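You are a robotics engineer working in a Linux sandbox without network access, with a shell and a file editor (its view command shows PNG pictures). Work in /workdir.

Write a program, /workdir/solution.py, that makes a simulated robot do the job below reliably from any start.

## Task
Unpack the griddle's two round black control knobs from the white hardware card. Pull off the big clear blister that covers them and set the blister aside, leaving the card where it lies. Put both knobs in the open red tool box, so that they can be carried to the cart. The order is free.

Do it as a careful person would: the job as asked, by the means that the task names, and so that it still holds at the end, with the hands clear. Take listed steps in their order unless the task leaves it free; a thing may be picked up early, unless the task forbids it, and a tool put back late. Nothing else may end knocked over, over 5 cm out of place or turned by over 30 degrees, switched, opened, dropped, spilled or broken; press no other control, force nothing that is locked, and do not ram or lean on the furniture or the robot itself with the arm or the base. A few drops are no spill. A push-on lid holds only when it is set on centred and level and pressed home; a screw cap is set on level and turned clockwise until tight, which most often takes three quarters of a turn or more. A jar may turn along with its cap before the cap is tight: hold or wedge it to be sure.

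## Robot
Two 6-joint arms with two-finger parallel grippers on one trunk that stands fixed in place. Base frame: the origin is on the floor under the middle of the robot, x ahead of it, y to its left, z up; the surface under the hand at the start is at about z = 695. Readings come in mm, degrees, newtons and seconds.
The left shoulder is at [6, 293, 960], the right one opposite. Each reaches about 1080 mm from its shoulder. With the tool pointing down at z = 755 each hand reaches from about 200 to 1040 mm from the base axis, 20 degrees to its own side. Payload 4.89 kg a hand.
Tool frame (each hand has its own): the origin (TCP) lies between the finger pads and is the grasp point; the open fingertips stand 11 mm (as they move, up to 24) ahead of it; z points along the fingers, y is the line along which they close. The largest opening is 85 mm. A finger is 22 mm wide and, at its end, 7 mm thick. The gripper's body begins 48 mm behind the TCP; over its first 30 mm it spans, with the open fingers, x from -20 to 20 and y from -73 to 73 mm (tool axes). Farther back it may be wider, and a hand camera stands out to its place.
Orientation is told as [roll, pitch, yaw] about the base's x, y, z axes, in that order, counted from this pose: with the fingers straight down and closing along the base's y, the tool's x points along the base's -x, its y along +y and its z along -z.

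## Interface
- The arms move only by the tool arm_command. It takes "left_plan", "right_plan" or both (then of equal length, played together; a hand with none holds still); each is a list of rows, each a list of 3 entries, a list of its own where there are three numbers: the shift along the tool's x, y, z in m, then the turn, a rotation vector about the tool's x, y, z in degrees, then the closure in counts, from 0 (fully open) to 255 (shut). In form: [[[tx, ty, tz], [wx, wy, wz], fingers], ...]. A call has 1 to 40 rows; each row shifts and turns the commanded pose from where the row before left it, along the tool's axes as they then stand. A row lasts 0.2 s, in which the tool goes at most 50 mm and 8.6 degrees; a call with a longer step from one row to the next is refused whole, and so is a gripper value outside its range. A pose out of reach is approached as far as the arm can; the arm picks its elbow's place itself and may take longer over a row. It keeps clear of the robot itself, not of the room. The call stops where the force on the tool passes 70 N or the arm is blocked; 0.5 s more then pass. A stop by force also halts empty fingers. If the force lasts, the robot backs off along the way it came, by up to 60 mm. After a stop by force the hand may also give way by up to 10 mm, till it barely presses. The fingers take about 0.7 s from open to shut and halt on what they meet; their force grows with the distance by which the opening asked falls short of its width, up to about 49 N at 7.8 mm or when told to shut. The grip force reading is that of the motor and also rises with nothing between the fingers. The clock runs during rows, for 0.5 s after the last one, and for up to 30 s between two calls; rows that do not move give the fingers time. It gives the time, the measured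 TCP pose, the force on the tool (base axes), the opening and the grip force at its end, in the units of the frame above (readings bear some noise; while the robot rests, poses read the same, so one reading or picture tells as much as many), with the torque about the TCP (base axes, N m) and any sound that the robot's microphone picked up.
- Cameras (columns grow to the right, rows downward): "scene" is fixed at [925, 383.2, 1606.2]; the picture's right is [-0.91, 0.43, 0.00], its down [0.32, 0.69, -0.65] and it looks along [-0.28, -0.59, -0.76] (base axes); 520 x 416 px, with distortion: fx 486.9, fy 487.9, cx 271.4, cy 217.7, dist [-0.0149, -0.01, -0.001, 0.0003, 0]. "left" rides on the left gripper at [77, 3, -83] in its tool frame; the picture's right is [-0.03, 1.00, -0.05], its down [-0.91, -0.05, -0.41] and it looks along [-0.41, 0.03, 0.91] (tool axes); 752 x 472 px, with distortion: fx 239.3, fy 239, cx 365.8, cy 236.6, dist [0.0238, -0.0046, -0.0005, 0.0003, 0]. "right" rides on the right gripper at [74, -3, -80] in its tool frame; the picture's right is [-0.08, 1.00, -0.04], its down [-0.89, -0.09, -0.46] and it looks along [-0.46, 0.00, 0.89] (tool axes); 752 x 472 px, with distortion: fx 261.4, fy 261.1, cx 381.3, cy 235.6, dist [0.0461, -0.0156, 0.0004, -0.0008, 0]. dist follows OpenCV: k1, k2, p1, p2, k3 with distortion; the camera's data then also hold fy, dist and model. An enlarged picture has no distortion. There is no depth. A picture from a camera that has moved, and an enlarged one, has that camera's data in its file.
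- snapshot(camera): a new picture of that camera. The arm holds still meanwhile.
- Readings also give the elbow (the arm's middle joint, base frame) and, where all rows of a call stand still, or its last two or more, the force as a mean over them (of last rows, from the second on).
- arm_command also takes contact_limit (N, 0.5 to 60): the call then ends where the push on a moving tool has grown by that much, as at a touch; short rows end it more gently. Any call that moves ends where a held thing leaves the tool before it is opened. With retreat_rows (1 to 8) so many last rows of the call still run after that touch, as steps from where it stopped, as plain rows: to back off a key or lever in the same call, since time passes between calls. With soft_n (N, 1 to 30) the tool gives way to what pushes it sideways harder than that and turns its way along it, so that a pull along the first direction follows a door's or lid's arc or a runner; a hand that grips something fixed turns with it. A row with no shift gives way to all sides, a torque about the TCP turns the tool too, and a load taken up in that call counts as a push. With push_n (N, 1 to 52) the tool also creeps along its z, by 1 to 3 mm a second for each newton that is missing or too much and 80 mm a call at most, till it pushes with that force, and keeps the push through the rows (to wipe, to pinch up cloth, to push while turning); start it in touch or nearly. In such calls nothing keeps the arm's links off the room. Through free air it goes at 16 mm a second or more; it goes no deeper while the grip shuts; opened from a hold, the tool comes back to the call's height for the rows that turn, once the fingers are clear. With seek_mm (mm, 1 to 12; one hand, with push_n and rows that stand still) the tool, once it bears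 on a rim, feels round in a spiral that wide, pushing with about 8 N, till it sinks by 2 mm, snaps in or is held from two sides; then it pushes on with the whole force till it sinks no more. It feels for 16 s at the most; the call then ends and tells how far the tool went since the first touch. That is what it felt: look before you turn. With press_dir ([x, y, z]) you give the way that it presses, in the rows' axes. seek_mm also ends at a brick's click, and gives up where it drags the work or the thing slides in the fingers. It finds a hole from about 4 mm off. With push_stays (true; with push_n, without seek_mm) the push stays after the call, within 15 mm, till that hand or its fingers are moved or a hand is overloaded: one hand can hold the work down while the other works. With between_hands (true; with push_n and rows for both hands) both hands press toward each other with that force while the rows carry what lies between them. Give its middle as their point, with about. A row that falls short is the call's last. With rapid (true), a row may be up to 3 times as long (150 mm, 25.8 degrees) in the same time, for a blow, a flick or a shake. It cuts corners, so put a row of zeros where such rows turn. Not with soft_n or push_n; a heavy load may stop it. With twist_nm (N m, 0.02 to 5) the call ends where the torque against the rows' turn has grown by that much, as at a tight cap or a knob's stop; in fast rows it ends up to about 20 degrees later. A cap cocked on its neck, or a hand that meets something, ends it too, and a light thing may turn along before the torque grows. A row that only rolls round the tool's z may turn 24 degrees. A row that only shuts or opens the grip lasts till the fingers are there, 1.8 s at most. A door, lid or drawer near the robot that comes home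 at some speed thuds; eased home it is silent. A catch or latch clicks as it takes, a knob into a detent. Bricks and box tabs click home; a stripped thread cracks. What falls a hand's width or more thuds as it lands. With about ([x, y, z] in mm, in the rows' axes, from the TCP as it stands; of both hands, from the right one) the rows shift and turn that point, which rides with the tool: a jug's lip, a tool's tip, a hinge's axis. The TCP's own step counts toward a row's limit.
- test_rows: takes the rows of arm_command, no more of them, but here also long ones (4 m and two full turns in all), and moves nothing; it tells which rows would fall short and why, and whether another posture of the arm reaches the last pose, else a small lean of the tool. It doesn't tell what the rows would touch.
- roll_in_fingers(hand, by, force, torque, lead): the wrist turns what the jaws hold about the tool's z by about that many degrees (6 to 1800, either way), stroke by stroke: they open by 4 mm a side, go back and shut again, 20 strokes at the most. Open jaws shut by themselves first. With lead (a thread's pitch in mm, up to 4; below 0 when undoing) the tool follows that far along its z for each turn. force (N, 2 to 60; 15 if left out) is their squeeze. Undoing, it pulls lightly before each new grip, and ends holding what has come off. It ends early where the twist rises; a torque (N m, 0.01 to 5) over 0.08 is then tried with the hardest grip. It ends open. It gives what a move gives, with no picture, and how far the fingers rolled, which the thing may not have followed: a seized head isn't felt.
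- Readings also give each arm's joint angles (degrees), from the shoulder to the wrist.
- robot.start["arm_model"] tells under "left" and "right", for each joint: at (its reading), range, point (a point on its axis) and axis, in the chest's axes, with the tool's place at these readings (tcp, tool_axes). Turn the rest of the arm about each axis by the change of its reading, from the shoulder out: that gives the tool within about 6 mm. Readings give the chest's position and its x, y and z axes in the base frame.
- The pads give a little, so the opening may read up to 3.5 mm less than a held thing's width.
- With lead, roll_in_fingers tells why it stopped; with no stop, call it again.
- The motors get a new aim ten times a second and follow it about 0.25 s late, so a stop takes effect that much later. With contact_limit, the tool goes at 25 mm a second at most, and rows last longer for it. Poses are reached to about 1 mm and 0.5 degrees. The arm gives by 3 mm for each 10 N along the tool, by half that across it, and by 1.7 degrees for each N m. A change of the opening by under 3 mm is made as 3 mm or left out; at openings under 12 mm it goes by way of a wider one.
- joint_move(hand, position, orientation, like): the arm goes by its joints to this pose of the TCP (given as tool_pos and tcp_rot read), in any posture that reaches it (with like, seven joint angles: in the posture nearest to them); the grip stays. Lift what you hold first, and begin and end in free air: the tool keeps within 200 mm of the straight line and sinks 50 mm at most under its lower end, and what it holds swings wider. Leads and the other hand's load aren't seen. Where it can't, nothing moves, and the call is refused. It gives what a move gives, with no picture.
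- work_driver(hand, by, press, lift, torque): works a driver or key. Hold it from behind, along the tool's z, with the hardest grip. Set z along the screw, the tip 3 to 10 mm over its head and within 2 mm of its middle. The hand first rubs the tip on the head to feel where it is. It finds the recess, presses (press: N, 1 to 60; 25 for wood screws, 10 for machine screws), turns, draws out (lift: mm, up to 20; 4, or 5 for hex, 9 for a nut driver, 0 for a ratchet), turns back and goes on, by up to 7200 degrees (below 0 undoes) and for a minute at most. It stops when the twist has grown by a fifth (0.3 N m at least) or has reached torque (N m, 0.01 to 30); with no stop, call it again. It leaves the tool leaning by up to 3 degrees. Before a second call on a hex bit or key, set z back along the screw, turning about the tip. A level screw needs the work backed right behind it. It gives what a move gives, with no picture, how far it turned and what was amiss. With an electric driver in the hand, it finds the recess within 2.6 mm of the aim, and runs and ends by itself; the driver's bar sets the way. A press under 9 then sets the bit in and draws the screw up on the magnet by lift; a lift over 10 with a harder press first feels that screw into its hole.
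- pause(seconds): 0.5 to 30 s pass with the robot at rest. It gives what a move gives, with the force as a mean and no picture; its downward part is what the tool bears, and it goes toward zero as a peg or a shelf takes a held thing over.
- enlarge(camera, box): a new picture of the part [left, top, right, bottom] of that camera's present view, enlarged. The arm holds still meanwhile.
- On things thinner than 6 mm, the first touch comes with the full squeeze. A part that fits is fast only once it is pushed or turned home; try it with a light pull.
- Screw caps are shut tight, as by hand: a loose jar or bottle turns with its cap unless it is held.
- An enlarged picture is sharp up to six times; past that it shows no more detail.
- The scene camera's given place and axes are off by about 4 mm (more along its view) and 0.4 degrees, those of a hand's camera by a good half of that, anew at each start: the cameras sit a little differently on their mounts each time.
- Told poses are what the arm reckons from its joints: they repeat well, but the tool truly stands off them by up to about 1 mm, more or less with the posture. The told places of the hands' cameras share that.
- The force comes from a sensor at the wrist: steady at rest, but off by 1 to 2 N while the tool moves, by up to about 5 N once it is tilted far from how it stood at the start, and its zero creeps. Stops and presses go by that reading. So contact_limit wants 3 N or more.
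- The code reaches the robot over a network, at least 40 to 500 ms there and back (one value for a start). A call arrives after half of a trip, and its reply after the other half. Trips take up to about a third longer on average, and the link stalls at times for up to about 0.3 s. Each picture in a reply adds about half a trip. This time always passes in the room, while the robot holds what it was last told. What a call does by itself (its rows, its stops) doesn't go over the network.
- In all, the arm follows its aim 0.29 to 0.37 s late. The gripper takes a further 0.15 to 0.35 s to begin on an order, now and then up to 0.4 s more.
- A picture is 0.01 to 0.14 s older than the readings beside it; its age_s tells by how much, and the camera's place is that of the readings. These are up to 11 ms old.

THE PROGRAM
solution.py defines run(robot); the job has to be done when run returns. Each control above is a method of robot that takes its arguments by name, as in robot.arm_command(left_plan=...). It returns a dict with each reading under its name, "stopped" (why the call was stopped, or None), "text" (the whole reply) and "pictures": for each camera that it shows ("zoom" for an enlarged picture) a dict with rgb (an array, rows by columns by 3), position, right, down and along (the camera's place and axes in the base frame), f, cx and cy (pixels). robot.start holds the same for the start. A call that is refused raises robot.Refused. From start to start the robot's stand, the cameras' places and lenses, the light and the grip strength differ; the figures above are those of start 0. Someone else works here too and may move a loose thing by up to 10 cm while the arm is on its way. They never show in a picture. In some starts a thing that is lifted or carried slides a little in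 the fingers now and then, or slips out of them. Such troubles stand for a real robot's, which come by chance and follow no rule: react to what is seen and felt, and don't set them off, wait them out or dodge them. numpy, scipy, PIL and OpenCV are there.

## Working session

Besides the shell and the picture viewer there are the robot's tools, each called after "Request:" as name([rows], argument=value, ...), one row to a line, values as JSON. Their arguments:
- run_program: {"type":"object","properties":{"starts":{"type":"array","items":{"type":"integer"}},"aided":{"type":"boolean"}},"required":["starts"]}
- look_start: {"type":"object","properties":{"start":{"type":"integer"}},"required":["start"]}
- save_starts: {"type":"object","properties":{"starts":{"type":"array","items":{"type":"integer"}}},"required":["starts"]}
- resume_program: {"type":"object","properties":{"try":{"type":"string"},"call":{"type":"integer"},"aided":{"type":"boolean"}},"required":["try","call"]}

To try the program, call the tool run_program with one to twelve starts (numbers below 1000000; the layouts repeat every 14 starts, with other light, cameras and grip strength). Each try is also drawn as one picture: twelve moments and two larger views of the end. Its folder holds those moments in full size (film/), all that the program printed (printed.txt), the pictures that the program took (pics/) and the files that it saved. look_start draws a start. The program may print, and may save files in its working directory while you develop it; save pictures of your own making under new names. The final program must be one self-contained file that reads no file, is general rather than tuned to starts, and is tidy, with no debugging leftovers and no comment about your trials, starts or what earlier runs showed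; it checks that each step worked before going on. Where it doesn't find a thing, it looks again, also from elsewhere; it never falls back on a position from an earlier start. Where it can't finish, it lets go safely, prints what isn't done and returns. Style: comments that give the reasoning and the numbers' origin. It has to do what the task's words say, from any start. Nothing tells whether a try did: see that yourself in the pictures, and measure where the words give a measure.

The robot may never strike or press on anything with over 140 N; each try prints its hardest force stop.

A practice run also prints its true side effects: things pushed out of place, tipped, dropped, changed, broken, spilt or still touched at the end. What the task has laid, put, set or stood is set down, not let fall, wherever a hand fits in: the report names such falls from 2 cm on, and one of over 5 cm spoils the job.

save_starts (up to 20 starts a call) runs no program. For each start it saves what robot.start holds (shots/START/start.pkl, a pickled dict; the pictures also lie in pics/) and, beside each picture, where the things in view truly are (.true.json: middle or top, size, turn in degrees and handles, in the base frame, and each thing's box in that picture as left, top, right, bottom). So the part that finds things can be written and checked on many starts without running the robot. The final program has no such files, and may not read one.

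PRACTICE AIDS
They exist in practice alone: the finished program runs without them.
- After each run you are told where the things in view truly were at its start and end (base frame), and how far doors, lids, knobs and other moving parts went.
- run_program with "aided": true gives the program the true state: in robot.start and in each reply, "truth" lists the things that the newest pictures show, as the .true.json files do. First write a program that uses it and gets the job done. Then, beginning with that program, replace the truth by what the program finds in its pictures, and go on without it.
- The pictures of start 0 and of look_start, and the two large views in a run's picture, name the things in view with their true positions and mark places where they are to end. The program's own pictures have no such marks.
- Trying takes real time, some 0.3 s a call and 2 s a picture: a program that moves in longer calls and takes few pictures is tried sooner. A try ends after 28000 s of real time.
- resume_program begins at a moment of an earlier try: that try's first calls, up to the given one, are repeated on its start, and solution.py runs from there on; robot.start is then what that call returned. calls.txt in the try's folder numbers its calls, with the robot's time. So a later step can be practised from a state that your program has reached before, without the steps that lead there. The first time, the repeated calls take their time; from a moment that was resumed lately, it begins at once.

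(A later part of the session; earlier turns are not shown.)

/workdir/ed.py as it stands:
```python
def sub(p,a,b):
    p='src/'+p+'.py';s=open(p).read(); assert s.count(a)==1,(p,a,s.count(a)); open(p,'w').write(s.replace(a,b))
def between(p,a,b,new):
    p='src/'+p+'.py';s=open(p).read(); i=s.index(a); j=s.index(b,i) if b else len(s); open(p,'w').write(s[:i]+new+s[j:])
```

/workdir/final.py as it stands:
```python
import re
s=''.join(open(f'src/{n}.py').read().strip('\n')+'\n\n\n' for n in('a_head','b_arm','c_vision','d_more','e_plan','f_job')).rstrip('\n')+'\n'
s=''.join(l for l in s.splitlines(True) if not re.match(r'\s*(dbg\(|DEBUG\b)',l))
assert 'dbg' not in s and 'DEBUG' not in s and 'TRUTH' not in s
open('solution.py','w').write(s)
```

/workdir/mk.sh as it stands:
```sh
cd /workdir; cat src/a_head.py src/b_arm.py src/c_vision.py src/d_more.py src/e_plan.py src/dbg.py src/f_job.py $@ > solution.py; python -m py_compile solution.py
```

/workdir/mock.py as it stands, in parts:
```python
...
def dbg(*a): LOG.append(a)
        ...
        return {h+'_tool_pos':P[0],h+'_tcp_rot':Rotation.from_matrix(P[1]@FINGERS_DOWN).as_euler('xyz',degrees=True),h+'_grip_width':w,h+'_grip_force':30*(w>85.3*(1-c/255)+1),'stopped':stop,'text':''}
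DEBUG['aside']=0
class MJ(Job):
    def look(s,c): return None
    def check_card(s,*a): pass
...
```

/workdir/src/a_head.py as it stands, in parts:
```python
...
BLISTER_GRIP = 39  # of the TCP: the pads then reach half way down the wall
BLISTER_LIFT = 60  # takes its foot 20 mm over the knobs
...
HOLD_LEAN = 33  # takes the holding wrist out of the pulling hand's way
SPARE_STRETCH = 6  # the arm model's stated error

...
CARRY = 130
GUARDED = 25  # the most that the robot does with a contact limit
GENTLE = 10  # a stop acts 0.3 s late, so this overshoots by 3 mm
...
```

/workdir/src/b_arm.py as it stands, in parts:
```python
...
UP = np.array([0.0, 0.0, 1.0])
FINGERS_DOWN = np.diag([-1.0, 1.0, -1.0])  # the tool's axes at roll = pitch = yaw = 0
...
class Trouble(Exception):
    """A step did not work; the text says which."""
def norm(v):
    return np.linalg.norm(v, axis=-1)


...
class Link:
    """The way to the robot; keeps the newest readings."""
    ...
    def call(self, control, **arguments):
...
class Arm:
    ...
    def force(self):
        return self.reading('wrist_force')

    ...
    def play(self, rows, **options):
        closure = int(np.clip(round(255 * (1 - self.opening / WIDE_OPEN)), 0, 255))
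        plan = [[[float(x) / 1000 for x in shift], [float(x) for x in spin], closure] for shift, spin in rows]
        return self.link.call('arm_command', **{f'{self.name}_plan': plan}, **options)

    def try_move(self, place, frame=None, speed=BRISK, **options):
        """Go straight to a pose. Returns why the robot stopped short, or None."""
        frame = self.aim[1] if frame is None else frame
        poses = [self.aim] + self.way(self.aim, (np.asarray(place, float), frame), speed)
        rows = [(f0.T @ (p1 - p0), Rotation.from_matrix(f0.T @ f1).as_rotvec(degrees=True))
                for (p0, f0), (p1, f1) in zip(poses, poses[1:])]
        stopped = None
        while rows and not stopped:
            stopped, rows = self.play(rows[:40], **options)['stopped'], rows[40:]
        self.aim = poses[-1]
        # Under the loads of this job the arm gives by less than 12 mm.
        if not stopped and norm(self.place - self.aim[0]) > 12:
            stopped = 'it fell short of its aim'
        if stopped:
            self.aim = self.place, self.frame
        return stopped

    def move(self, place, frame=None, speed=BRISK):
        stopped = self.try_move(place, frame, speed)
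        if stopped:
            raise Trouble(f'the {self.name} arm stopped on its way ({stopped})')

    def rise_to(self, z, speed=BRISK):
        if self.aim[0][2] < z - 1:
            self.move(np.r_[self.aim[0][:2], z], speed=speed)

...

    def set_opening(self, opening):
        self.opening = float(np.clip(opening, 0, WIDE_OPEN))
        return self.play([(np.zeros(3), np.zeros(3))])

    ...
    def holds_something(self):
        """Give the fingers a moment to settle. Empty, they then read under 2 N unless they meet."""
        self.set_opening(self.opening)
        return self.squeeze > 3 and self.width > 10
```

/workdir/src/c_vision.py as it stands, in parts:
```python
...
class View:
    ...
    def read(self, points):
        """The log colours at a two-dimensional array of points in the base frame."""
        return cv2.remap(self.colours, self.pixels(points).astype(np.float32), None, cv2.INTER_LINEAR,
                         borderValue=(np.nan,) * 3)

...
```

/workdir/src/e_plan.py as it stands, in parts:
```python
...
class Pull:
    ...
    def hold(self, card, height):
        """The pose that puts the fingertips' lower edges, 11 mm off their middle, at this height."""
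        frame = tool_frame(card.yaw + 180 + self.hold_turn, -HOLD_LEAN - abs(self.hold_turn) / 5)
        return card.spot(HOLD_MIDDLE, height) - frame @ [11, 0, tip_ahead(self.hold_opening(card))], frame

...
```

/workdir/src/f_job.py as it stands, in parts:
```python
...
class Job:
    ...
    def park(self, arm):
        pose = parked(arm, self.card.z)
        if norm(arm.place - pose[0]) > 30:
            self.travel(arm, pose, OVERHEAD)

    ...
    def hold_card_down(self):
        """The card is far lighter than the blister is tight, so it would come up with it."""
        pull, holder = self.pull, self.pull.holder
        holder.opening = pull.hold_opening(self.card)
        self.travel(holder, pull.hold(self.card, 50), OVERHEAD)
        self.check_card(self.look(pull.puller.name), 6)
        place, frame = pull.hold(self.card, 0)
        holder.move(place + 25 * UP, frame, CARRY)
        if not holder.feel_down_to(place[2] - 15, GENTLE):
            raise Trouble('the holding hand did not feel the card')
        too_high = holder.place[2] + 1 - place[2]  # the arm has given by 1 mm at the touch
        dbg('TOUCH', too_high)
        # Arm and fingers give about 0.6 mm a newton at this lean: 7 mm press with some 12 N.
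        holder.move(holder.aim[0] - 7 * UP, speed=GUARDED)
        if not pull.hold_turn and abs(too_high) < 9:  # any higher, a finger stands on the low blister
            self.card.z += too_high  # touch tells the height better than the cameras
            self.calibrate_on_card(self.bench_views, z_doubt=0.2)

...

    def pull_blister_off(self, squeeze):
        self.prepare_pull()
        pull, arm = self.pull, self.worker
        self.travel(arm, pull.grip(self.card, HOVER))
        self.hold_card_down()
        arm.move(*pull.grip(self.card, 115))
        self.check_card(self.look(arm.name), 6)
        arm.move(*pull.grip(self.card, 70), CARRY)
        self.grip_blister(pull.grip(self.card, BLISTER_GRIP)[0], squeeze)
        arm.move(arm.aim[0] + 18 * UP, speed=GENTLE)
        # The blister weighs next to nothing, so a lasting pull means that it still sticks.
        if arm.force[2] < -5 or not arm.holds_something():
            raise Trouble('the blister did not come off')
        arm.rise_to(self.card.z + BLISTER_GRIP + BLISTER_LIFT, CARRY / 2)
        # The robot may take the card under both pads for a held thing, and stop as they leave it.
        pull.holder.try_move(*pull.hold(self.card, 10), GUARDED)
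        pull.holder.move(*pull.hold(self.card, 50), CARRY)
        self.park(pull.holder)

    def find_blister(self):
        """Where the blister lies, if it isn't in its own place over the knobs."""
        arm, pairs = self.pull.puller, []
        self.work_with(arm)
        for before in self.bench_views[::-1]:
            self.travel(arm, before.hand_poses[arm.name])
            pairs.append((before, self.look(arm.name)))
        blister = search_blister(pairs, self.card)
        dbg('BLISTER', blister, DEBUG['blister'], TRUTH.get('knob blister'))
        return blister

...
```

Request:
resume_program(try="016_start28", call=30, aided=true)

```text
start 28: the program ran to its end; ended at 81 s after 12 calls; force stops 0; side effects: hardware card is still touched; knob blister is still touched; picture: runs/017_start28/film.png
truly, at the start (base frame, mm): hardware card middle [590.0, -81.0, 710.0], turned 138.0 degrees; control knob middle [608.0, -156.0, 715.0], turned 138.0 degrees; tool box middle [959.0, -199.0, 760.0], turned -46.0 degrees; control knob middle [650.0, -110.0, 715.0], turned 142.0 degrees; shear pin blister middle [585.0, 4.0, 705.0], turned 138.0 degrees; shear pin middle [588.0, 3.0, 701.0], turned -44.0 degrees; lid middle [714.0, -456.0, 784.0], turned 66.0 degrees; lid middle [711.0, -728.0, 945.0], turned 129.0 degrees; cotter pin blister middle [633.0, -40.0, 700.0], turned 138.0 degrees; sprung leg of the cotter pin middle [633.0, -39.0, 697.0], turned to -0.0 degrees (shut 0.0, open 12.0); cotter pin middle [634.0, -39.0, 697.0], turned -22.0 degrees; pliers middle [537.0, -427.0, 703.0], turned 32.0 degrees; spice jar middle [714.0, -456.0, 742.0], turned 66.0 degrees; cross screwdriver middle [453.0, -359.0,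 709.0], turned 27.0 degrees; spanner middle [610.0, -449.0, 698.0], turned 50.0 degrees; torch middle [596.0, -548.0, 715.0], turned 19.0 degrees
truly, at the end (base frame, mm): hardware card middle [591.0, -81.0, 710.0], turned 138.0 degrees; control knob middle [610.0, -156.0, 715.0], turned 138.0 degrees; tool box middle [959.0, -199.0, 760.0], turned -46.0 degrees; control knob middle [651.0, -110.0, 715.0], turned 142.0 degrees; knob blister middle [629.0, -133.0, 730.0], turned 138.0 degrees; cotter pin middle [635.0, -40.0, 697.0], turned 34.0 degrees; cotter pin blister middle [634.0, -40.0, 700.0], turned 138.0 degrees; sprung leg of the cotter pin middle [634.0, -39.0, 697.0], turned to -0.0 degrees (shut 0.0, open 12.0); shear pin blister middle [586.0, 3.0, 705.0], turned 138.0 degrees; shear pin middle [589.0, 2.0, 701.0], turned -43.0 degrees; tank hook middle [715.0, -243.0, 707.0], turned 123.0 degrees; penlight battery middle [673.0, -289.0, 702.0], turned 30.0 degrees; penlight battery middle [599.0, -309.0, 702.0], turned 7.0 degrees; left tool box latch middle [799.0, -203.0, 788.0], turned to 80.0 degrees (shut 0.0, open 80.0); instruction sheet middle [385.0, -222.0, 696.0], its own corners [[551.0, -225.0, 696.0], [429.0, -62.0, 696.0], [219.0, -220.0, 695.0], [341.0, -383.0, 695.0]], 100% lying open; shelf screw middle [696.0, -361.0, 699.0], turned 114.0 degrees
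truly, parts that move: sprung leg of the cotter pin turns from 0 (shut) to 12 (open) degrees: -0 at the start, -0 to -0 on the way, -0 at the end; left tool box latch turns from 0 (shut) to 80 (open) degrees: 80 at the start, 80 to 80 on the way, 80 at the end; tool box lid turns from 0 (shut) to 105 (open) degrees: 105 at the start, 105 to 105 on the way, 105 at the end; right tool box latch turns from 0 (shut) to 80 (open) degrees: 80 at the start, 80 to 80 on the way, 80 at the end
0 R 737.3 [2.3, -1.4, 1.5] L 719.6 -33.4 [-0.6, 0.9, 15.5] 40.9 False None [(710.0, 0), (718.0, 0)]
1 R 737.3 [1.4, -0.2, -0.2] L 719.6 -33.4 [-0.3, 0.8, 15.4] 40.9 False None [(710.0, 0), (718.0, 0)]
2 R 737.3 [1.5, -0.3, -3.1] L 719.6 -33.4 [-0.8, 0.6, 15.9] 40.9 False None [(710.0, 0), (718.0, 0)]
3 R 737.4 [1.6, -0.2, -6.2] L 719.6 -33.4 [-0.2, 0.5, 15.5] 40.9 False None [(710.0, 0), (719.0, 0)]
4 R 737.8 [1.2, -0.4, -8.6] L 719.8 -33.4 [-0.6, 0.3, 15.9] 40.9 False None [(710.0, 0), (719.0, 0)]
5 R 738.4 [0.0, -0.5, -9.9] L 720.0 -33.4 [0.1, 0.9, 16.4] 40.9 False None [(710.0, 0), (719.0, 0)]
6 R 742.7 [0.9, -0.7, -0.3] L 719.7 -33.2 [-2.0, 1.6, 15.7] 40.9 True None [(710.0, 0), (724.0, 0)]
7 R 742.7 [1.2, -0.7, -0.7] L 719.7 -33.3 [-1.9, 1.6, 15.9] 40.9 False None [(710.0, 0), (724.0, 0)]
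8 R 743.8 [1.0, -1.0, -1.1] L 719.7 -33.3 [-1.6, 1.3, 15.7] 40.9 False None [(710.0, 0), (725.0, 0)]
9 R 745.2 [0.0, 0.0, -0.7] L 719.7 -33.3 [-1.1, 0.9, 15.8] 40.9 False None [(710.0, 0), (726.0, 0)]
10 R 746.4 [0.1, 0.0, -0.9] L 719.7 -33.3 [-1.0, 0.8, 15.4] 40.9 False None [(710.0, 0), (727.0, 0)]
11 R 747.6 [0.1, 0.2, -0.7] L 719.7 -33.4 [-0.6, 0.3, 15.7] 40.9 False None [(710.0, 0), (729.0, 0)]
12 R 748.8 [-0.2, 0.1, -0.7] L 719.7 -33.4 [-0.2, 0.2, 15.0] 40.9 False None [(710.0, 0), (730.0, 0)]
```

```bash
cd /workdir; cat > src/x_pull.py <<'E'

def run(robot):
    L=Link(robot);R=L.readings
    def show(t,r): print(t,'R',R['right_tool_pos'][2],R['right_wrist_force'],'L',R['left_tool_pos'],R['left_tcp_rot'][1],R['left_wrist_force'],R['left_grip_width'],R['left_grip_force'],'pop' in r.get('text',''),r.get('stopped'),[t['centre'] for t in r.get('truth') or [] if t['name'] in('hardware card',)])
    show(0,R)
    c=round(255*(1-(.322*209.73-4)/85.3));cl=round(255*(1-(.228*209.35-7)/85.3))
    F=Rotation.from_euler('xyz',R['left_tcp_rot'],degrees=True).as_matrix()@FINGERS_DOWN
    for k in range(6):
        r=L.call('arm_command',left_plan=[[(F.T@[0,0,-.003]).tolist(),[0,0,0],cl]]);show(k+1,r)
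        if R['left_wrist_force'][2]>50: break
    r=L.call('arm_command',right_plan=[[[0,0,-.002],[0,0,0],c]]*9);show('pull',r)
    r=L.call('arm_command',left_plan=[[(F.T@[0,0,.005]).tolist(),[0,0,0],cl]]*8);show('up',r)
E
sh mk.sh src/x_pull.py
```

```text
(no output)
```

Request:
resume_program(try="016_start28", call=30, aided=true)

```text
start 28: the program ran to its end; ended at 81 s after 8 calls; force stops 0; side effects: knob blister is still touched; picture: runs/018_start28/film.png
truly, at the start (base frame, mm): hardware card middle [590.0, -81.0, 710.0], turned 138.0 degrees; control knob middle [608.0, -156.0, 715.0], turned 138.0 degrees; tool box middle [959.0, -199.0, 760.0], turned -46.0 degrees; control knob middle [650.0, -110.0, 715.0], turned 142.0 degrees; shear pin blister middle [585.0, 4.0, 705.0], turned 138.0 degrees; shear pin middle [588.0, 3.0, 701.0], turned -44.0 degrees; lid middle [714.0, -456.0, 784.0], turned 66.0 degrees; lid middle [711.0, -728.0, 945.0], turned 129.0 degrees; cotter pin blister middle [633.0, -40.0, 700.0], turned 138.0 degrees; sprung leg of the cotter pin middle [633.0, -39.0, 697.0], turned to -0.0 degrees (shut 0.0, open 12.0); cotter pin middle [634.0, -39.0, 697.0], turned -22.0 degrees; pliers middle [537.0, -427.0, 703.0], turned 32.0 degrees; spice jar middle [714.0, -456.0, 742.0], turned 66.0 degrees; cross screwdriver middle [453.0, -359.0, 709.0], turned 27.0 degrees; spanner middle [610.0, -449.0, 698.0], turned 50.0 degrees; torch middle [596.0, -548.0, 715.0], turned 19.0 degrees
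truly, at the end (base frame, mm): hardware card middle [590.0, -81.0, 710.0], turned 138.0 degrees; control knob middle [609.0, -156.0, 715.0], turned 138.0 degrees; tool box middle [959.0, -199.0, 760.0], turned -46.0 degrees; control knob middle [650.0, -110.0, 715.0], turned 142.0 degrees; knob blister middle [630.0, -132.0, 735.0], turned 138.0 degrees; cotter pin middle [635.0, -40.0, 697.0], turned -25.0 degrees; cotter pin blister middle [634.0, -40.0, 700.0], turned 138.0 degrees; sprung leg of the cotter pin middle [633.0, -39.0, 697.0], turned to -0.0 degrees (shut 0.0, open 12.0); shear pin blister middle [586.0, 3.0, 705.0], turned 138.0 degrees; shear pin middle [588.0, 3.0, 701.0], turned -44.0 degrees; tank hook middle [715.0, -243.0, 707.0], turned 123.0 degrees; penlight battery middle [673.0, -289.0, 702.0], turned 30.0 degrees; left tool box latch middle [799.0, -203.0, 788.0], turned to 80.0 degrees (shut 0.0, open 80.0); penlight battery middle [599.0, -309.0, 702.0], turned 7.0 degrees; instruction sheet middle [385.0, -222.0, 696.0], its own corners [[551.0, -225.0, 696.0], [429.0, -62.0, 696.0], [219.0, -220.0, 695.0], [341.0, -383.0, 695.0]], 100% lying open; shelf screw middle [696.0, -361.0, 699.0], turned 114.0 degrees
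truly, parts that move: sprung leg of the cotter pin turns from 0 (shut) to 12 (open) degrees: -0 at the start, -0 to -0 on the way, -0 at the end; left tool box latch turns from 0 (shut) to 80 (open) degrees: 80 at the start, 80 to 80 on the way, 80 at the end
0 R 737.3 [2.3, -1.4, 1.5] L [539.5, -99.6, 719.6] -33.4 [-0.6, 0.9, 15.5] 40.9 1.6 False None [[590.0, -81.0, 710.0]]
1 R 737.2 [2.7, -1.2, 1.2] L [539.4, -99.6, 719.4] -33.5 [-1.5, 2.1, 20.3] 40.9 2.3 False None [[590.0, -81.0, 710.0]]
2 R 737.2 [3.1, -1.5, 0.8] L [539.4, -99.6, 719.3] -33.7 [-3.0, 2.7, 26.6] 41.2 4.4 False None [[590.0, -81.0, 710.0]]
3 R 737.2 [3.7, -1.9, 0.3] L [539.5, -99.7, 719.1] -33.8 [-3.4, 3.7, 32.1] 41.2 5.8 False None [[590.0, -81.0, 710.0]]
4 R 737.2 [4.0, -2.2, 0.2] L [539.6, -99.7, 719.2] -34.2 [-3.0, 1.1, 38.0] 41.6 7.3 False None [[590.0, -81.0, 710.0]]
5 R 737.2 [4.3, -2.0, -0.1] L [539.6, -99.7, 719.1] -34.3 [-3.0, 4.2, 44.6] 41.6 8.2 False None [[590.0, -81.0, 710.0]]
6 R 737.2 [4.7, -2.2, -0.3] L [539.6, -99.6, 719.0] -34.6 [-5.0, 2.9, 50.5] 41.9 9.5 False None [[590.0, -81.0, 710.0]]
pull R 754.7 [0.2, 0.3, -0.7] L [539.7, -99.6, 719.0] -34.6 [-4.5, 3.0, 50.2] 41.9 10.9 True None [[590.0, -81.0, 710.0]]
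up R 753.7 [0.0, 0.0, -0.6] L [539.0, -99.6, 731.1] -33.0 [0.6, -0.4, 0.7] 40.3 0.1 False stopped in row 8 (left hand): the held thing left the tool; the commanded pose is now the measured one [[590.0, -81.0, 710.0]]
```

```bash
cd /workdir && python - <<'E'
from ed import *
sub('a_head',"SPARE_STRETCH = 6","HOLD_FORCE = (28, 55)  # least and most; the robot stops at 70 N\nSPARE_STRETCH = 6")
sub('b_arm','''        frame = self.aim[1] if frame is None else frame
''','''        # A stop of the other arm resets this one's commanded pose too; free of load, it is never 5 mm off.
        dbg('ERR', norm(self.place - self.aim[0])) if norm(self.place - self.aim[0]) > 3 and norm(self.force) < 6 else 0
        if norm(self.place - self.aim[0]) > 5 and norm(self.force) < 6:
            self.aim = self.place, self.frame
        frame = self.aim[1] if frame is None else frame
''')
sub('b_arm','''        # Under the loads of this job the arm gives by less than 12 mm.
''','''        # The arm gives by 12 mm under 40 N, which no move of this job should meet.
''')
sub('b_arm','''    def set_opening(self, opening):
''','''    def press_down(self, force):
        """Raise the push on what the hand touches to this force. Leaning, it gives by 0.5 mm a newton."""
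        (place, frame), shift = self.aim, -0.5 * (force - self.force[2]) * UP
        if shift[2] < -1:
            self.aim = place + shift, frame
            stopped = self.play([(frame.T @ shift / 4, np.zeros(3))] * 4)['stopped']
            if stopped or self.force[2] < force / 2:
                raise Trouble(f'the {self.name} hand could not press the card down')

    def set_opening(self, opening):
''')
sub('f_job','''        # Arm and fingers give about 0.6 mm a newton at this lean: 7 mm press with some 12 N.
        holder.move(holder.aim[0] - 7 * UP, speed=GUARDED)
''','''        holder.press_down(HOLD_FORCE[0])
''')
between('f_job',"        arm.move(arm.aim[0] + 18 * UP, speed=GENTLE)","    def find_blister",'''        self.pull_until_loose()
        arm.rise_to(self.card.z + BLISTER_GRIP + BLISTER_LIFT, CARRY / 2)
        # The robot may take the card under both pads for a held thing, and stop as they leave it.
        if pull.holder.try_move(*pull.hold(self.card, 50), CARRY / 2):
            pull.holder.move(*pull.hold(self.card, 50), CARRY / 2)
        self.park(pull.holder)

''')
sub('f_job','''    def pull_blister_off(self, squeeze):
''','''    def pull_until_loose(self):
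        """Pull in steps of 2 mm, each of which adds up to 7 N.

        The card is a lever on its far edge, held half way along. So the holder
        presses with over twice the pull, or the card would lift and slap down
        as the blister pops.
        """
        arm = self.worker
        for _ in range(9):
            self.pull.holder.press_down(np.clip(2.2 * (7 - arm.force[2]), *HOLD_FORCE))
            arm.move(arm.aim[0] + 2 * UP, speed=GENTLE)
        # The blister weighs next to nothing, so a lasting pull means that it still sticks.
        if arm.force[2] < -5 or not arm.holds_something():
            raise Trouble('the blister did not come off')

    def pull_blister_off(self, squeeze):
''')
s=open('mock.py').read()
s=s.replace("DEBUG['aside']=0","DEBUG['aside']=0\nArm.press_down=lambda s,f:0\nimport dv;dv.dbg=dbg")
open('mock.py','w').write(s)
E
python final.py && python lint.py; export OMP_NUM_THREADS=1; python mock.py 0 2 0 | cut -c1-200; sh mk.sh; grep -h "^in box\|^box " runs/016_start*/log.txt | sed 's/Box(.*)//' | cut -c1-170 | grep "in box"
```

```text
unused globals set()
unknown attrs {'start', 'Refused'}
unused attrs {'run', '__init__'}
long []
0 0 ok {'spare': 6, 'box': 21, 'gap': 12} [('right', 90, 0, 0)] [('r', 10, [-12, 21]), ('r', 0, [None, 21])] 209 3.5
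1 1 ok {'spare': 13, 'box': 25, 'gap': 10} [('left', 90, 20, 0)] [('l', 0, [25, None]), ('l', 0, [25, None])] 210 6.4
Counter({'ok': 2})
in box [[625.8, 776.9, 811.6], [706.8, 748.4, 811.6]] [(0.8988920419860884, 0), (0.7549290595573643, 0)]
in box [[741.8, 742.4, 767.1], [644.3, 745.4, 767.1]] [(0.7140541867897081, 0), (0.6596168355555833, 0)]
in box [[897.0, -127.0, 698.9], [951.0, -190.0, 698.9]] [(0.9343694241049052, 0), (0.8940738591466795, 0)]
in box [[740.1, 784.9, 811.0], [626.1, 775.9, 811.0]] [(0.753316961426121, 0), (0.6755205763286873, 0)]
in box [[1004.2, -81.0, 769.7], [932.2, -43.5, 769.7]] [(0.9029366226916442, 0), (0.6455856733941021, 0)]
in box [[1005.5, -120.1, 793.4], [947.0, -57.1, 793.4]] [(0.9996018794467529, 0), (0.7080314319188572, 0)]
in box [[928.5, 84.1, 784.4], [967.5, 16.6, 784.4]] [(0.9732721544646173, 0), (0.9167743229571989, 0)]
in box [[757.7, -721.1, 732.7], [745.7, -646.1, 732.7]] [(0.8637712434253403, 0), (0.7840178012989891, 0)]
```

```bash
cd /workdir && awk '/^DOWN/{f=1} f{print}' runs/016_start20/log.txt | grep -v "snapshot" | sed 's/Box(.*)//' | cut -c1-170 | head -60
```

```text
DOWN left 0 [ -3.1 127.6  28. ] [24, None]
PICK [505.2 482.9 764.1] [74. 11. 15. 72. 50.]
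60 135.7 l 12 [505.3, 482.9, 934.7] [0.1, -0.1, -41.2] F [-0.2, -0.1, 0.6] w 74.9 0.0 
61 137.6 l 6 [505.5, 482.8, 868.5] [0.1, -0.1, -41.2] F [-0.5, 0.1, 0.5] w 74.9 0.1 
knobs [[507.2, 481.9, 764.1]] [(0.8091739088841012, 0.837165355682373)]
63 139.8 l 6 [506.5, 482.6, 833.1] [0.1, -0.1, -41.2] F [-0.5, -0.1, 0.0] w 74.9 0.0 
64 142.3 l 9 [506.6, 482.2, 788.5] [0.1, -0.1, -41.2] F [-0.4, -0.1, -0.6] w 74.9 0.0 
65 144.5 l 1 [506.6, 482.4, 789.9] [0.0, -0.1, -41.2] F [-0.3, -0.3, 4.5] w 55.0 57.6 
66 147.0 l 9 [506.2, 481.9, 848.2] [0.0, -0.1, -41.2] F [-0.8, 0.5, -0.8] w 54.7 54.8 
67 147.9 l 1 [506.2, 482.0, 848.1] [0.0, -0.1, -41.2] F [-0.7, 0.3, -1.0] w 54.7 55.0 
68 150.4 l 9 [505.8, 481.8, 960.3] [0.0, -0.1, -41.2] F [-0.6, 0.2, -1.1] w 54.7 55.4 
69 157.4 l 28 [633.6, 743.0, 960.8] [-0.2, 0.2, 149.0] F [-0.3, 0.5, -0.9] w 53.8 58.5 
70 159.1 l 5 [633.5, 743.1, 941.3] [-0.2, 0.2, 149.0] F [-0.5, -0.6, 0.1] w 53.8 59.0 
box  [0.84, 0.85] 1.0304542709022293
73 167.8 l 26 [634.0, 743.3, 814.2] [-0.2, 0.2, 149.0] F [-0.4, -0.3, -0.6] w 53.8 58.1 
74 168.9 l 2 [634.2, 743.4, 806.4] [-0.2, 0.2, 149.0] F [-0.7, 0.2, 0.1] w 53.8 58.3 
75 170.5 l 18 [634.3, 743.2, 802.3] [-0.2, 0.1, 149.0] F [-0.6, -0.6, 0.8] w 53.8 58.3 stopped in row 5 (left hand): TOUCH
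76 171.4 l 1 [634.3, 743.2, 802.3] [-0.2, 0.1, 149.0] F [-0.8, -0.5, 0.1] w 53.8 58.5 
SETDOWN -6.7512903714829235
77 172.7 l 1 [634.3, 743.2, 802.3] [-0.2, 0.1, 149.0] F [-0.9, -0.9, -0.3] w 69.1 0.2 
78 174.4 l 5 [634.2, 743.3, 812.9] [-0.2, 0.1, 149.0] F [-1.2, -0.1, -0.7] w 69.1 0.0 
79 176.9 l 9 [634.2, 743.0, 939.7] [0.1, 0.0, 149.0] F [-0.2, -0.2, -0.9] w 69.1 0.0 
80 179.1 l 7 [634.4, 743.1, 1044.2] [0.0, 0.0, 149.0] F [-0.8, 0.2, -0.3] w 69.1 0.1 
81 183.8 l 20 [538.6, 459.9, 1044.1] [0.2, -0.1, 20.8] F [-0.4, -0.3, -0.5] w 69.1 0.1 
82 185.7 l 6 [539.0, 460.1, 964.4] [0.2, -0.1, 20.8] F [-1.2, -0.6, 0.0] w 69.1 0.0 
knobs [[514.7, 414.6, 764.1]] [(0.9316164796319588, 0.8297836184501648)]
DOWN left 10 [-3.1 19.6 28. ] [23, None]
PICK [514.7 414.6 764.1] [136.  inf  38. 103.  56.]
84 189.5 l 6 [514.2, 415.2, 934.4] [0.0, 9.8, 18.7] F [-0.6, -0.3, -0.4] w 75.2 0.0 
85 191.4 l 6 [514.1, 415.2, 867.9] [0.0, 9.8, 18.7] F [-0.9, 0.1, -0.2] w 75.2 0.1 
knobs [[516.7, 415.1, 764.1]] [(0.8254396511000297, 0.7831545472145081)]
87 193.7 l 6 [515.1, 415.5, 832.8] [0.0, 9.8, 18.7] F [-0.8, -0.4, -0.2] w 75.2 0.0 
88 196.2 l 9 [515.3, 415.8, 788.0] [0.0, 9.8, 18.7] F [-1.0, -0.1, -0.7] w 75.2 0.0 
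89 198.4 l 1 [515.6, 415.4, 791.6] [0.0, 9.7, 18.6] F [-2.3, 0.7, 8.5] w 54.1 58.4 
90 200.9 l 9 [515.4, 415.5, 848.6] [-0.1, 10.1, 18.7] F [-0.7, -0.2, -1.5] w 54.1 58.2 
91 201.8 l 1 [515.4, 415.5, 848.6] [-0.1, 10.1, 18.7] F [-0.5, -0.4, -1.5] w 54.1 58.8 
92 204.3 l 9 [515.4, 415.5, 960.8] [-0.1, 10.1, 18.7] F [-0.8, 0.2, -1.1] w 54.1 58.5 
93 209.8 l 24 [742.5, 741.4, 960.2] [0.0, 10.1, -120.9] F [-1.1, -0.3, -0.4] w 54.1 58.5 
94 211.5 l 5 [742.5, 741.5, 940.0] [0.0, 10.1, -121.3] F [-0.3, 0.1, -0.7] w 54.1 58.6 
box  [0.84, 0.85] 1.1708695160792373
97 220.1 l 26 [742.6, 742.7, 814.1] [0.0, 10.1, -121.3] F [-0.5, -0.3, -0.1] w 54.1 58.5 
98 221.2 l 2 [742.7, 742.5, 806.3] [0.0, 10.1, -121.3] F [-0.6, 0.3, -0.5] w 54.1 58.0 
99 223.4 l 18 [742.7, 742.9, 795.8] [0.0, 10.1, -121.3] F [-0.3, 0.6, 0.6] w 54.1 57.9 stopped in row 8 (left hand): TOUCH
100 224.3 l 1 [742.7, 742.9, 795.8] [0.0, 10.1, -121.3] F [-0.4, 0.5, -0.1] w 54.1 58.7 
SETDOWN -13.251290371482924
101 225.6 l 1 [742.7, 742.9, 795.8] [0.0, 10.1, -121.3] F [-0.5, 0.4, -0.3] w 69.1 0.0 
102 227.5 l 6 [743.0, 740.5, 813.5] [0.0, 10.0, -121.3] F [-1.0, -0.5, 0.0] w 69.1 0.1 
103 230.1 l 9 [742.6, 740.5, 940.1] [0.0, 10.0, -121.3] F [-0.2, 0.1, -0.6] w 69.1 0.1 
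104 231.8 l 5 [742.7, 740.5, 939.9] [0.0, 10.1, -121.3] F [-0.3, 0.2, -0.4] w 69.1 0.0 
box  [0.86, 0.86] 1.0460851234675679
in box [[741.8, 742.4, 767.1], [644.3, 745.4, 767.1]] [(0.7140541867897081, 0), (0.6596168355555833, 0)]
107 236.8 l 7 [742.9, 740.4, 1044.4] [0.0, 10.1, -121.3] F [-1.1, -0.2, 0.0] w 69.1 0.0 
108 241.7 l 21 [445.5, 487.4, 1165.0] [0.0, 0.2, 0.2] F [0.3, 0.2, -0.6] w 69.1 0.1 
```

Request:
run_program(starts=[28,32,34,35,36,37])

```text
start 28: the program ran to its end; ended at 226 s after 108 calls; force stops 1, the hardest at 87 N; side effects: none; picture: runs/019_start28/film.png
truly, at the start (base frame, mm): hardware card middle [590.0, -81.0, 710.0], turned 138.0 degrees; control knob middle [608.0, -156.0, 715.0], turned 138.0 degrees; tool box middle [959.0, -199.0, 760.0], turned -46.0 degrees; control knob middle [650.0, -110.0, 715.0], turned 142.0 degrees; shear pin blister middle [585.0, 4.0, 705.0], turned 138.0 degrees; shear pin middle [588.0, 3.0, 701.0], turned -44.0 degrees; lid middle [714.0, -456.0, 784.0], turned 66.0 degrees; lid middle [711.0, -728.0, 945.0], turned 129.0 degrees; cotter pin blister middle [633.0, -40.0, 700.0], turned 138.0 degrees; sprung leg of the cotter pin middle [633.0, -39.0, 697.0], turned to -0.0 degrees (shut 0.0, open 12.0); cotter pin middle [634.0, -39.0, 697.0], turned -22.0 degrees; pliers middle [537.0, -427.0, 703.0], turned 32.0 degrees; spice jar middle [714.0, -456.0, 742.0], turned 66.0 degrees; cross screwdriver middle [453.0, -359.0, 709.0], turned 27.0 degrees; spanner middle [610.0, -449.0, 698.0], turned 50.0 degrees; torch middle [596.0, -548.0, 715.0], turned 19.0 degrees
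truly, at the end (base frame, mm): hardware card middle [591.0, -82.0, 710.0], turned 138.0 degrees; control knob middle [898.0, -127.0, 718.0], turned -17.0 degrees; tool box middle [959.0, -199.0, 760.0], turned -46.0 degrees; control knob middle [952.0, -190.0, 718.0], turned 91.0 degrees; lid middle [711.0, -728.0, 945.0], turned 129.0 degrees; pliers middle [537.0, -427.0, 703.0], turned 32.0 degrees; cross screwdriver middle [453.0, -359.0, 709.0], turned 27.0 degrees; lid middle [714.0, -456.0, 784.0], turned 66.0 degrees; torch middle [596.0, -548.0, 715.0], turned 19.0 degrees; spanner middle [610.0, -449.0, 698.0], turned 50.0 degrees
truly, parts that move: sprung leg of the cotter pin turns from 0 (shut) to 12 (open) degrees: -0 at the start, -0 to -0 on the way, -0 at the end; left tool box latch turns from 0 (shut) to 80 (open) degrees: 80 at the start, 80 to 80 on the way, 80 at the end; tool box lid turns from 0 (shut) to 105 (open) degrees: 105 at the start, 105 to 105 on the way, 105 at the end; right tool box latch turns from 0 (shut) to 80 (open) degrees: 80 at the start, 80 to 80 on the way, 80 at the end
Done: the blister lies aside and both knobs are in the tool box.

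start 32: the program ran to its end; ended at 248 s after 107 calls; force stops 0; side effects: none; picture: runs/019_start32/film.png
truly, at the start (base frame, mm): hardware card middle [602.0, 36.0, 796.0], turned 136.0 degrees; control knob middle [619.0, -49.0, 802.0], turned 136.0 degrees; tool box middle [1011.0, 15.0, 850.0], turned -44.0 degrees; control knob middle [668.0, 1.0, 802.0], turned 140.0 degrees; salt mill middle [658.0, 338.0, 875.0], turned 1.0 degrees; knob blister middle [644.0, -24.0, 805.0], turned 136.0 degrees; cross screwdriver middle [535.0, -318.0, 796.0], turned 64.0 degrees; instruction sheet middle [394.0, -148.0, 780.0], its own corners [[576.0, -112.0, 780.0], [404.0, 37.0, 780.0], [211.0, -184.0, 780.0], [383.0, -334.0, 780.0]], 100% lying open; pliers middle [612.0, -303.0, 788.0], turned 62.0 degrees; penlight battery middle [702.0, -212.0, 787.0], turned 39.0 degrees; lid middle [785.0, 345.0, 880.0], turned 161.0 degrees; shear pin blister middle [601.0, 131.0, 791.0], turned 136.0 degrees
truly, at the end (base frame, mm): hardware card middle [604.0, 34.0, 796.0], turned 135.0 degrees; control knob middle [966.0, 18.0, 805.0], turned -125.0 degrees; tool box middle [1011.0, 15.0, 850.0], turned -44.0 degrees; control knob middle [932.0, 91.0, 805.0], turned -90.0 degrees; salt mill middle [658.0, 338.0, 875.0], turned 1.0 degrees; cross screwdriver middle [535.0, -318.0, 796.0], turned 64.0 degrees
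truly, parts that move: sprung leg of the cotter pin turns from 0 (shut) to 12 (open) degrees: -0 at the start, -0 to -0 on the way, -0 at the end; left tool box latch turns from 0 (shut) to 80 (open) degrees: 80 at the start, 80 to 80 on the way, 80 at the end; right tool box latch turns from 0 (shut) to 80 (open) degrees: 80 at the start, 80 to 80 on the way, 80 at the end; tool box lid turns from 0 (shut) to 105 (open) degrees: 105 at the start, 105 to 105 on the way, 105 at the end
Done: the blister lies aside and both knobs are in the tool box.

start 34: the program ran to its end; ended at 267 s after 107 calls; force stops 0; side effects: none; picture: runs/019_start34/film.png
truly, at the start (base frame, mm): hardware card middle [440.0, 450.0, 777.0], turned -171.0 degrees; control knob middle [516.0, 414.0, 784.0], turned 180.0 degrees; tool box middle [761.0, 743.0, 829.0], turned -1.0 degrees; control knob middle [505.0, 481.0, 784.0], turned -167.0 degrees; left tool box latch middle [640.0, 616.0, 858.0], turned to 80.0 degrees (shut 0.0, open 80.0); knob blister middle [511.0, 448.0, 786.0], turned -171.0 degrees; dish soap middle [302.0, 728.0, 879.0], turned -176.0 degrees; cotter pin blister middle [435.0, 515.0, 767.0], turned -171.0 degrees; cotter pin middle [435.0, 516.0, 764.0], turned 39.0 degrees; sprung leg of the cotter pin middle [433.0, 515.0, 764.0], turned to -0.0 degrees (shut 0.0, open 12.0); shear pin blister middle [365.0, 504.0, 773.0], turned -171.0 degrees; shear pin middle [367.0, 506.0, 769.0], turned 7.0 degrees
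truly, at the end (base frame, mm): hardware card middle [439.0, 451.0, 777.0], turned -171.0 degrees; control knob middle [741.0, 742.0, 787.0], turned 40.0 degrees; tool box middle [761.0, 743.0, 829.0], turned -1.0 degrees; control knob middle [634.0, 744.0, 787.0], turned 33.0 degrees; left tool box latch middle [640.0, 616.0, 858.0], turned to 80.0 degrees (shut 0.0, open 80.0); knob blister middle [412.0, 617.0, 785.0], turned -91.0 degrees; shear pin middle [366.0, 507.0, 769.0], turned 6.0 degrees; dish soap middle [302.0, 728.0, 879.0], turned -176.0 degrees; penlight battery middle [616.0, 402.0, 769.0], turned 113.0 degrees; tank hook middle [655.0, 476.0, 776.0], turned 124.0 degrees
truly, parts that move: left tool box latch turns from 0 (shut) to 80 (open) degrees: 80 at the start, 80 to 80 on the way, 80 at the end; sprung leg of the cotter pin turns from 0 (shut) to 12 (open) degrees: -0 at the start, -0 to -0 on the way, -0 at the end; tool box lid turns from 0 (shut) to 105 (open) degrees: 105 at the start, 105 to 105 on the way, 105 at the end; right tool box latch turns from 0 (shut) to 80 (open) degrees: 80 at the start, 80 to 80 on the way, 80 at the end
Done: the blister lies aside and both knobs are in the tool box.

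start 35: the program ran to its end; ended at 225 s after 105 calls; force stops 0; side effects: none; picture: runs/019_start35/film.png
truly, at the start (base frame, mm): hardware card middle [594.0, -9.0, 721.0], turned 137.0 degrees; control knob middle [612.0, -89.0, 727.0], turned 173.0 degrees; tool box middle [956.0, -95.0, 768.0], turned -40.0 degrees; control knob middle [657.0, -41.0, 727.0], turned 94.0 degrees; lid middle [777.0, -382.0, 797.0], turned 118.0 degrees; pliers middle [605.0, -329.0, 715.0], turned 32.0 degrees; spice jar middle [777.0, -382.0, 755.0], turned 118.0 degrees; penlight battery middle [633.0, -230.0, 713.0], turned 26.0 degrees; shelf screw middle [715.0, -281.0, 711.0], turned 120.0 degrees; spanner middle [614.0, -433.0, 710.0], turned 67.0 degrees; torch middle [683.0, -474.0, 728.0], turned 72.0 degrees; shelf screw middle [742.0, -291.0, 711.0], turned -175.0 degrees; lid middle [770.0, -650.0, 983.0], turned 135.0 degrees; shelf screw middle [750.0, -267.0, 711.0], turned 65.0 degrees; penlight battery middle [681.0, -198.0, 713.0], turned 4.0 degrees; cross screwdriver middle [473.0, -320.0, 721.0], turned 56.0 degrees
truly, at the end (base frame, mm): hardware card middle [595.0, -10.0, 721.0], turned 137.0 degrees; control knob middle [881.0, -32.0, 730.0], turned -24.0 degrees; tool box middle [956.0, -95.0, 768.0], turned -40.0 degrees; control knob middle [953.0, -76.0, 730.0], turned -61.0 degrees; lid middle [770.0, -650.0, 983.0], turned 135.0 degrees; cross screwdriver middle [473.0, -320.0, 721.0], turned 56.0 degrees; spanner middle [614.0, -433.0, 710.0], turned 67.0 degrees; pliers middle [605.0, -329.0, 715.0], turned 32.0 degrees
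truly, parts that move: sprung leg of the cotter pin turns from 0 (shut) to 12 (open) degrees: -0 at the start, -0 to -0 on the way, -0 at the end; left tool box latch turns from 0 (shut) to 80 (open) degrees: 80 at the start, 80 to 80 on the way, 80 at the end; right tool box latch turns from 0 (shut) to 80 (open) degrees: 80 at the start, 80 to 80 on the way, 80 at the end; tool box lid turns from 0 (shut) to 105 (open) degrees: 105 at the start, 105 to 105 on the way, 105 at the end
Done: the blister lies aside and both knobs are in the tool box.

start 36: the program ran to its end; ended at 270 s after 119 calls; force stops 1, the hardest at 70 N; side effects: none; picture: runs/019_start36/film.png
truly, at the start (base frame, mm): hardware card middle [586.0, 43.0, 792.0], turned 132.0 degrees; control knob middle [598.0, -45.0, 799.0], turned 132.0 degrees; tool box middle [1015.0, -6.0, 839.0], turned -37.0 degrees; control knob middle [654.0, 7.0, 799.0], turned 142.0 degrees; lid middle [703.0, -247.0, 875.0], turned -138.0 degrees; spice jar middle [703.0, -247.0, 829.0], turned -138.0 degrees; cross screwdriver middle [553.0, -275.0, 793.0], turned 82.0 degrees; shear pin blister middle [590.0, 140.0, 787.0], turned 132.0 degrees; penlight battery middle [647.0, -184.0, 784.0], turned 36.0 degrees; shear pin middle [593.0, 139.0, 783.0], turned -49.0 degrees; pliers middle [600.0, -368.0, 784.0], turned 70.0 degrees; penlight battery middle [697.0, -159.0, 784.0], turned 18.0 degrees; spanner middle [697.0, -383.0, 780.0], turned 70.0 degrees; cotter pin blister middle [640.0, 85.0, 782.0], turned 132.0 degrees; shelf screw middle [768.0, -255.0, 782.0], turned 125.0 degrees; sprung leg of the cotter pin middle [639.0, 86.0, 779.0], turned to -0.0 degrees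 (shut 0.0, open 12.0)
truly, at the end (base frame, mm): hardware card middle [588.0, 43.0, 792.0], turned 132.0 degrees; control knob middle [901.0, 24.0, 801.0], turned -140.0 degrees; tool box middle [1015.0, -6.0, 839.0], turned -37.0 degrees; control knob middle [960.0, 91.0, 801.0], turned -163.0 degrees; pliers middle [600.0, -368.0, 784.0], turned 70.0 degrees; cross screwdriver middle [553.0, -275.0, 793.0], turned 82.0 degrees
truly, parts that move: sprung leg of the cotter pin turns from 0 (shut) to 12 (open) degrees: -0 at the start, -0 to -0 on the way, -0 at the end; left tool box latch turns from 0 (shut) to 80 (open) degrees: 80 at the start, 80 to 80 on the way, 80 at the end; right tool box latch turns from 0 (shut) to 80 (open) degrees: 80 at the start, 80 to 80 on the way, 80 at the end; tool box lid turns from 0 (shut) to 105 (open) degrees: 105 at the start, 105 to 105 on the way, 105 at the end
Trying again: the load slipped out of the fingers.
Done: the blister lies aside and both knobs are in the tool box.

start 37: the program ran to its end; ended at 247 s after 107 calls; force stops 1, the hardest at 70 N; side effects: none; picture: runs/019_start37/film.png
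truly, at the start (base frame, mm): hardware card middle [476.0, 476.0, 800.0], turned -169.0 degrees; control knob middle [557.0, 442.0, 807.0], turned -169.0 degrees; tool box middle [818.0, 742.0, 856.0], turned -3.0 degrees; control knob middle [543.0, 511.0, 807.0], turned -121.0 degrees; instruction sheet middle [443.0, 184.0, 784.0], its own corners [[562.0, 331.0, 785.0], [330.0, 335.0, 785.0], [325.0, 36.0, 784.0], [556.0, 32.0, 784.0]], 100% lying open; cross screwdriver middle [638.0, 182.0, 801.0], turned 107.0 degrees; salt mill middle [328.0, 687.0, 881.0], turned -12.0 degrees
truly, at the end (base frame, mm): hardware card middle [476.0, 477.0, 800.0], turned -169.0 degrees; control knob middle [703.0, 744.0, 810.0], turned -83.0 degrees; tool box middle [818.0, 742.0, 856.0], turned -3.0 degrees; control knob middle [811.0, 739.0, 810.0], turned 146.0 degrees; shear pin blister middle [396.0, 530.0, 795.0], turned -169.0 degrees; salt mill middle [328.0, 687.0, 881.0], turned -12.0 degrees; shear pin middle [398.0, 532.0, 792.0], turned 10.0 degrees; left tool box latch middle [697.0, 614.0, 887.0], turned to 80.0 degrees (shut 0.0, open 80.0); knob blister middle [486.0, 683.0, 809.0], turned 161.0 degrees
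truly, parts that move: sprung leg of the cotter pin turns from 0 (shut) to 12 (open) degrees: -0 at the start, -0 to -0 on the way, -0 at the end; left tool box latch turns from 0 (shut) to 80 (open) degrees: 80 at the start, 80 to 80 on the way, 80 at the end; tool box lid turns from 0 (shut) to 105 (open) degrees: 105 at the start, 105 to 105 on the way, 105 at the end; right tool box latch turns from 0 (shut) to 80 (open) degrees: 80 at the start, 80 to 80 on the way, 80 at the end
Done: the blister lies aside and both knobs are in the tool box.
```

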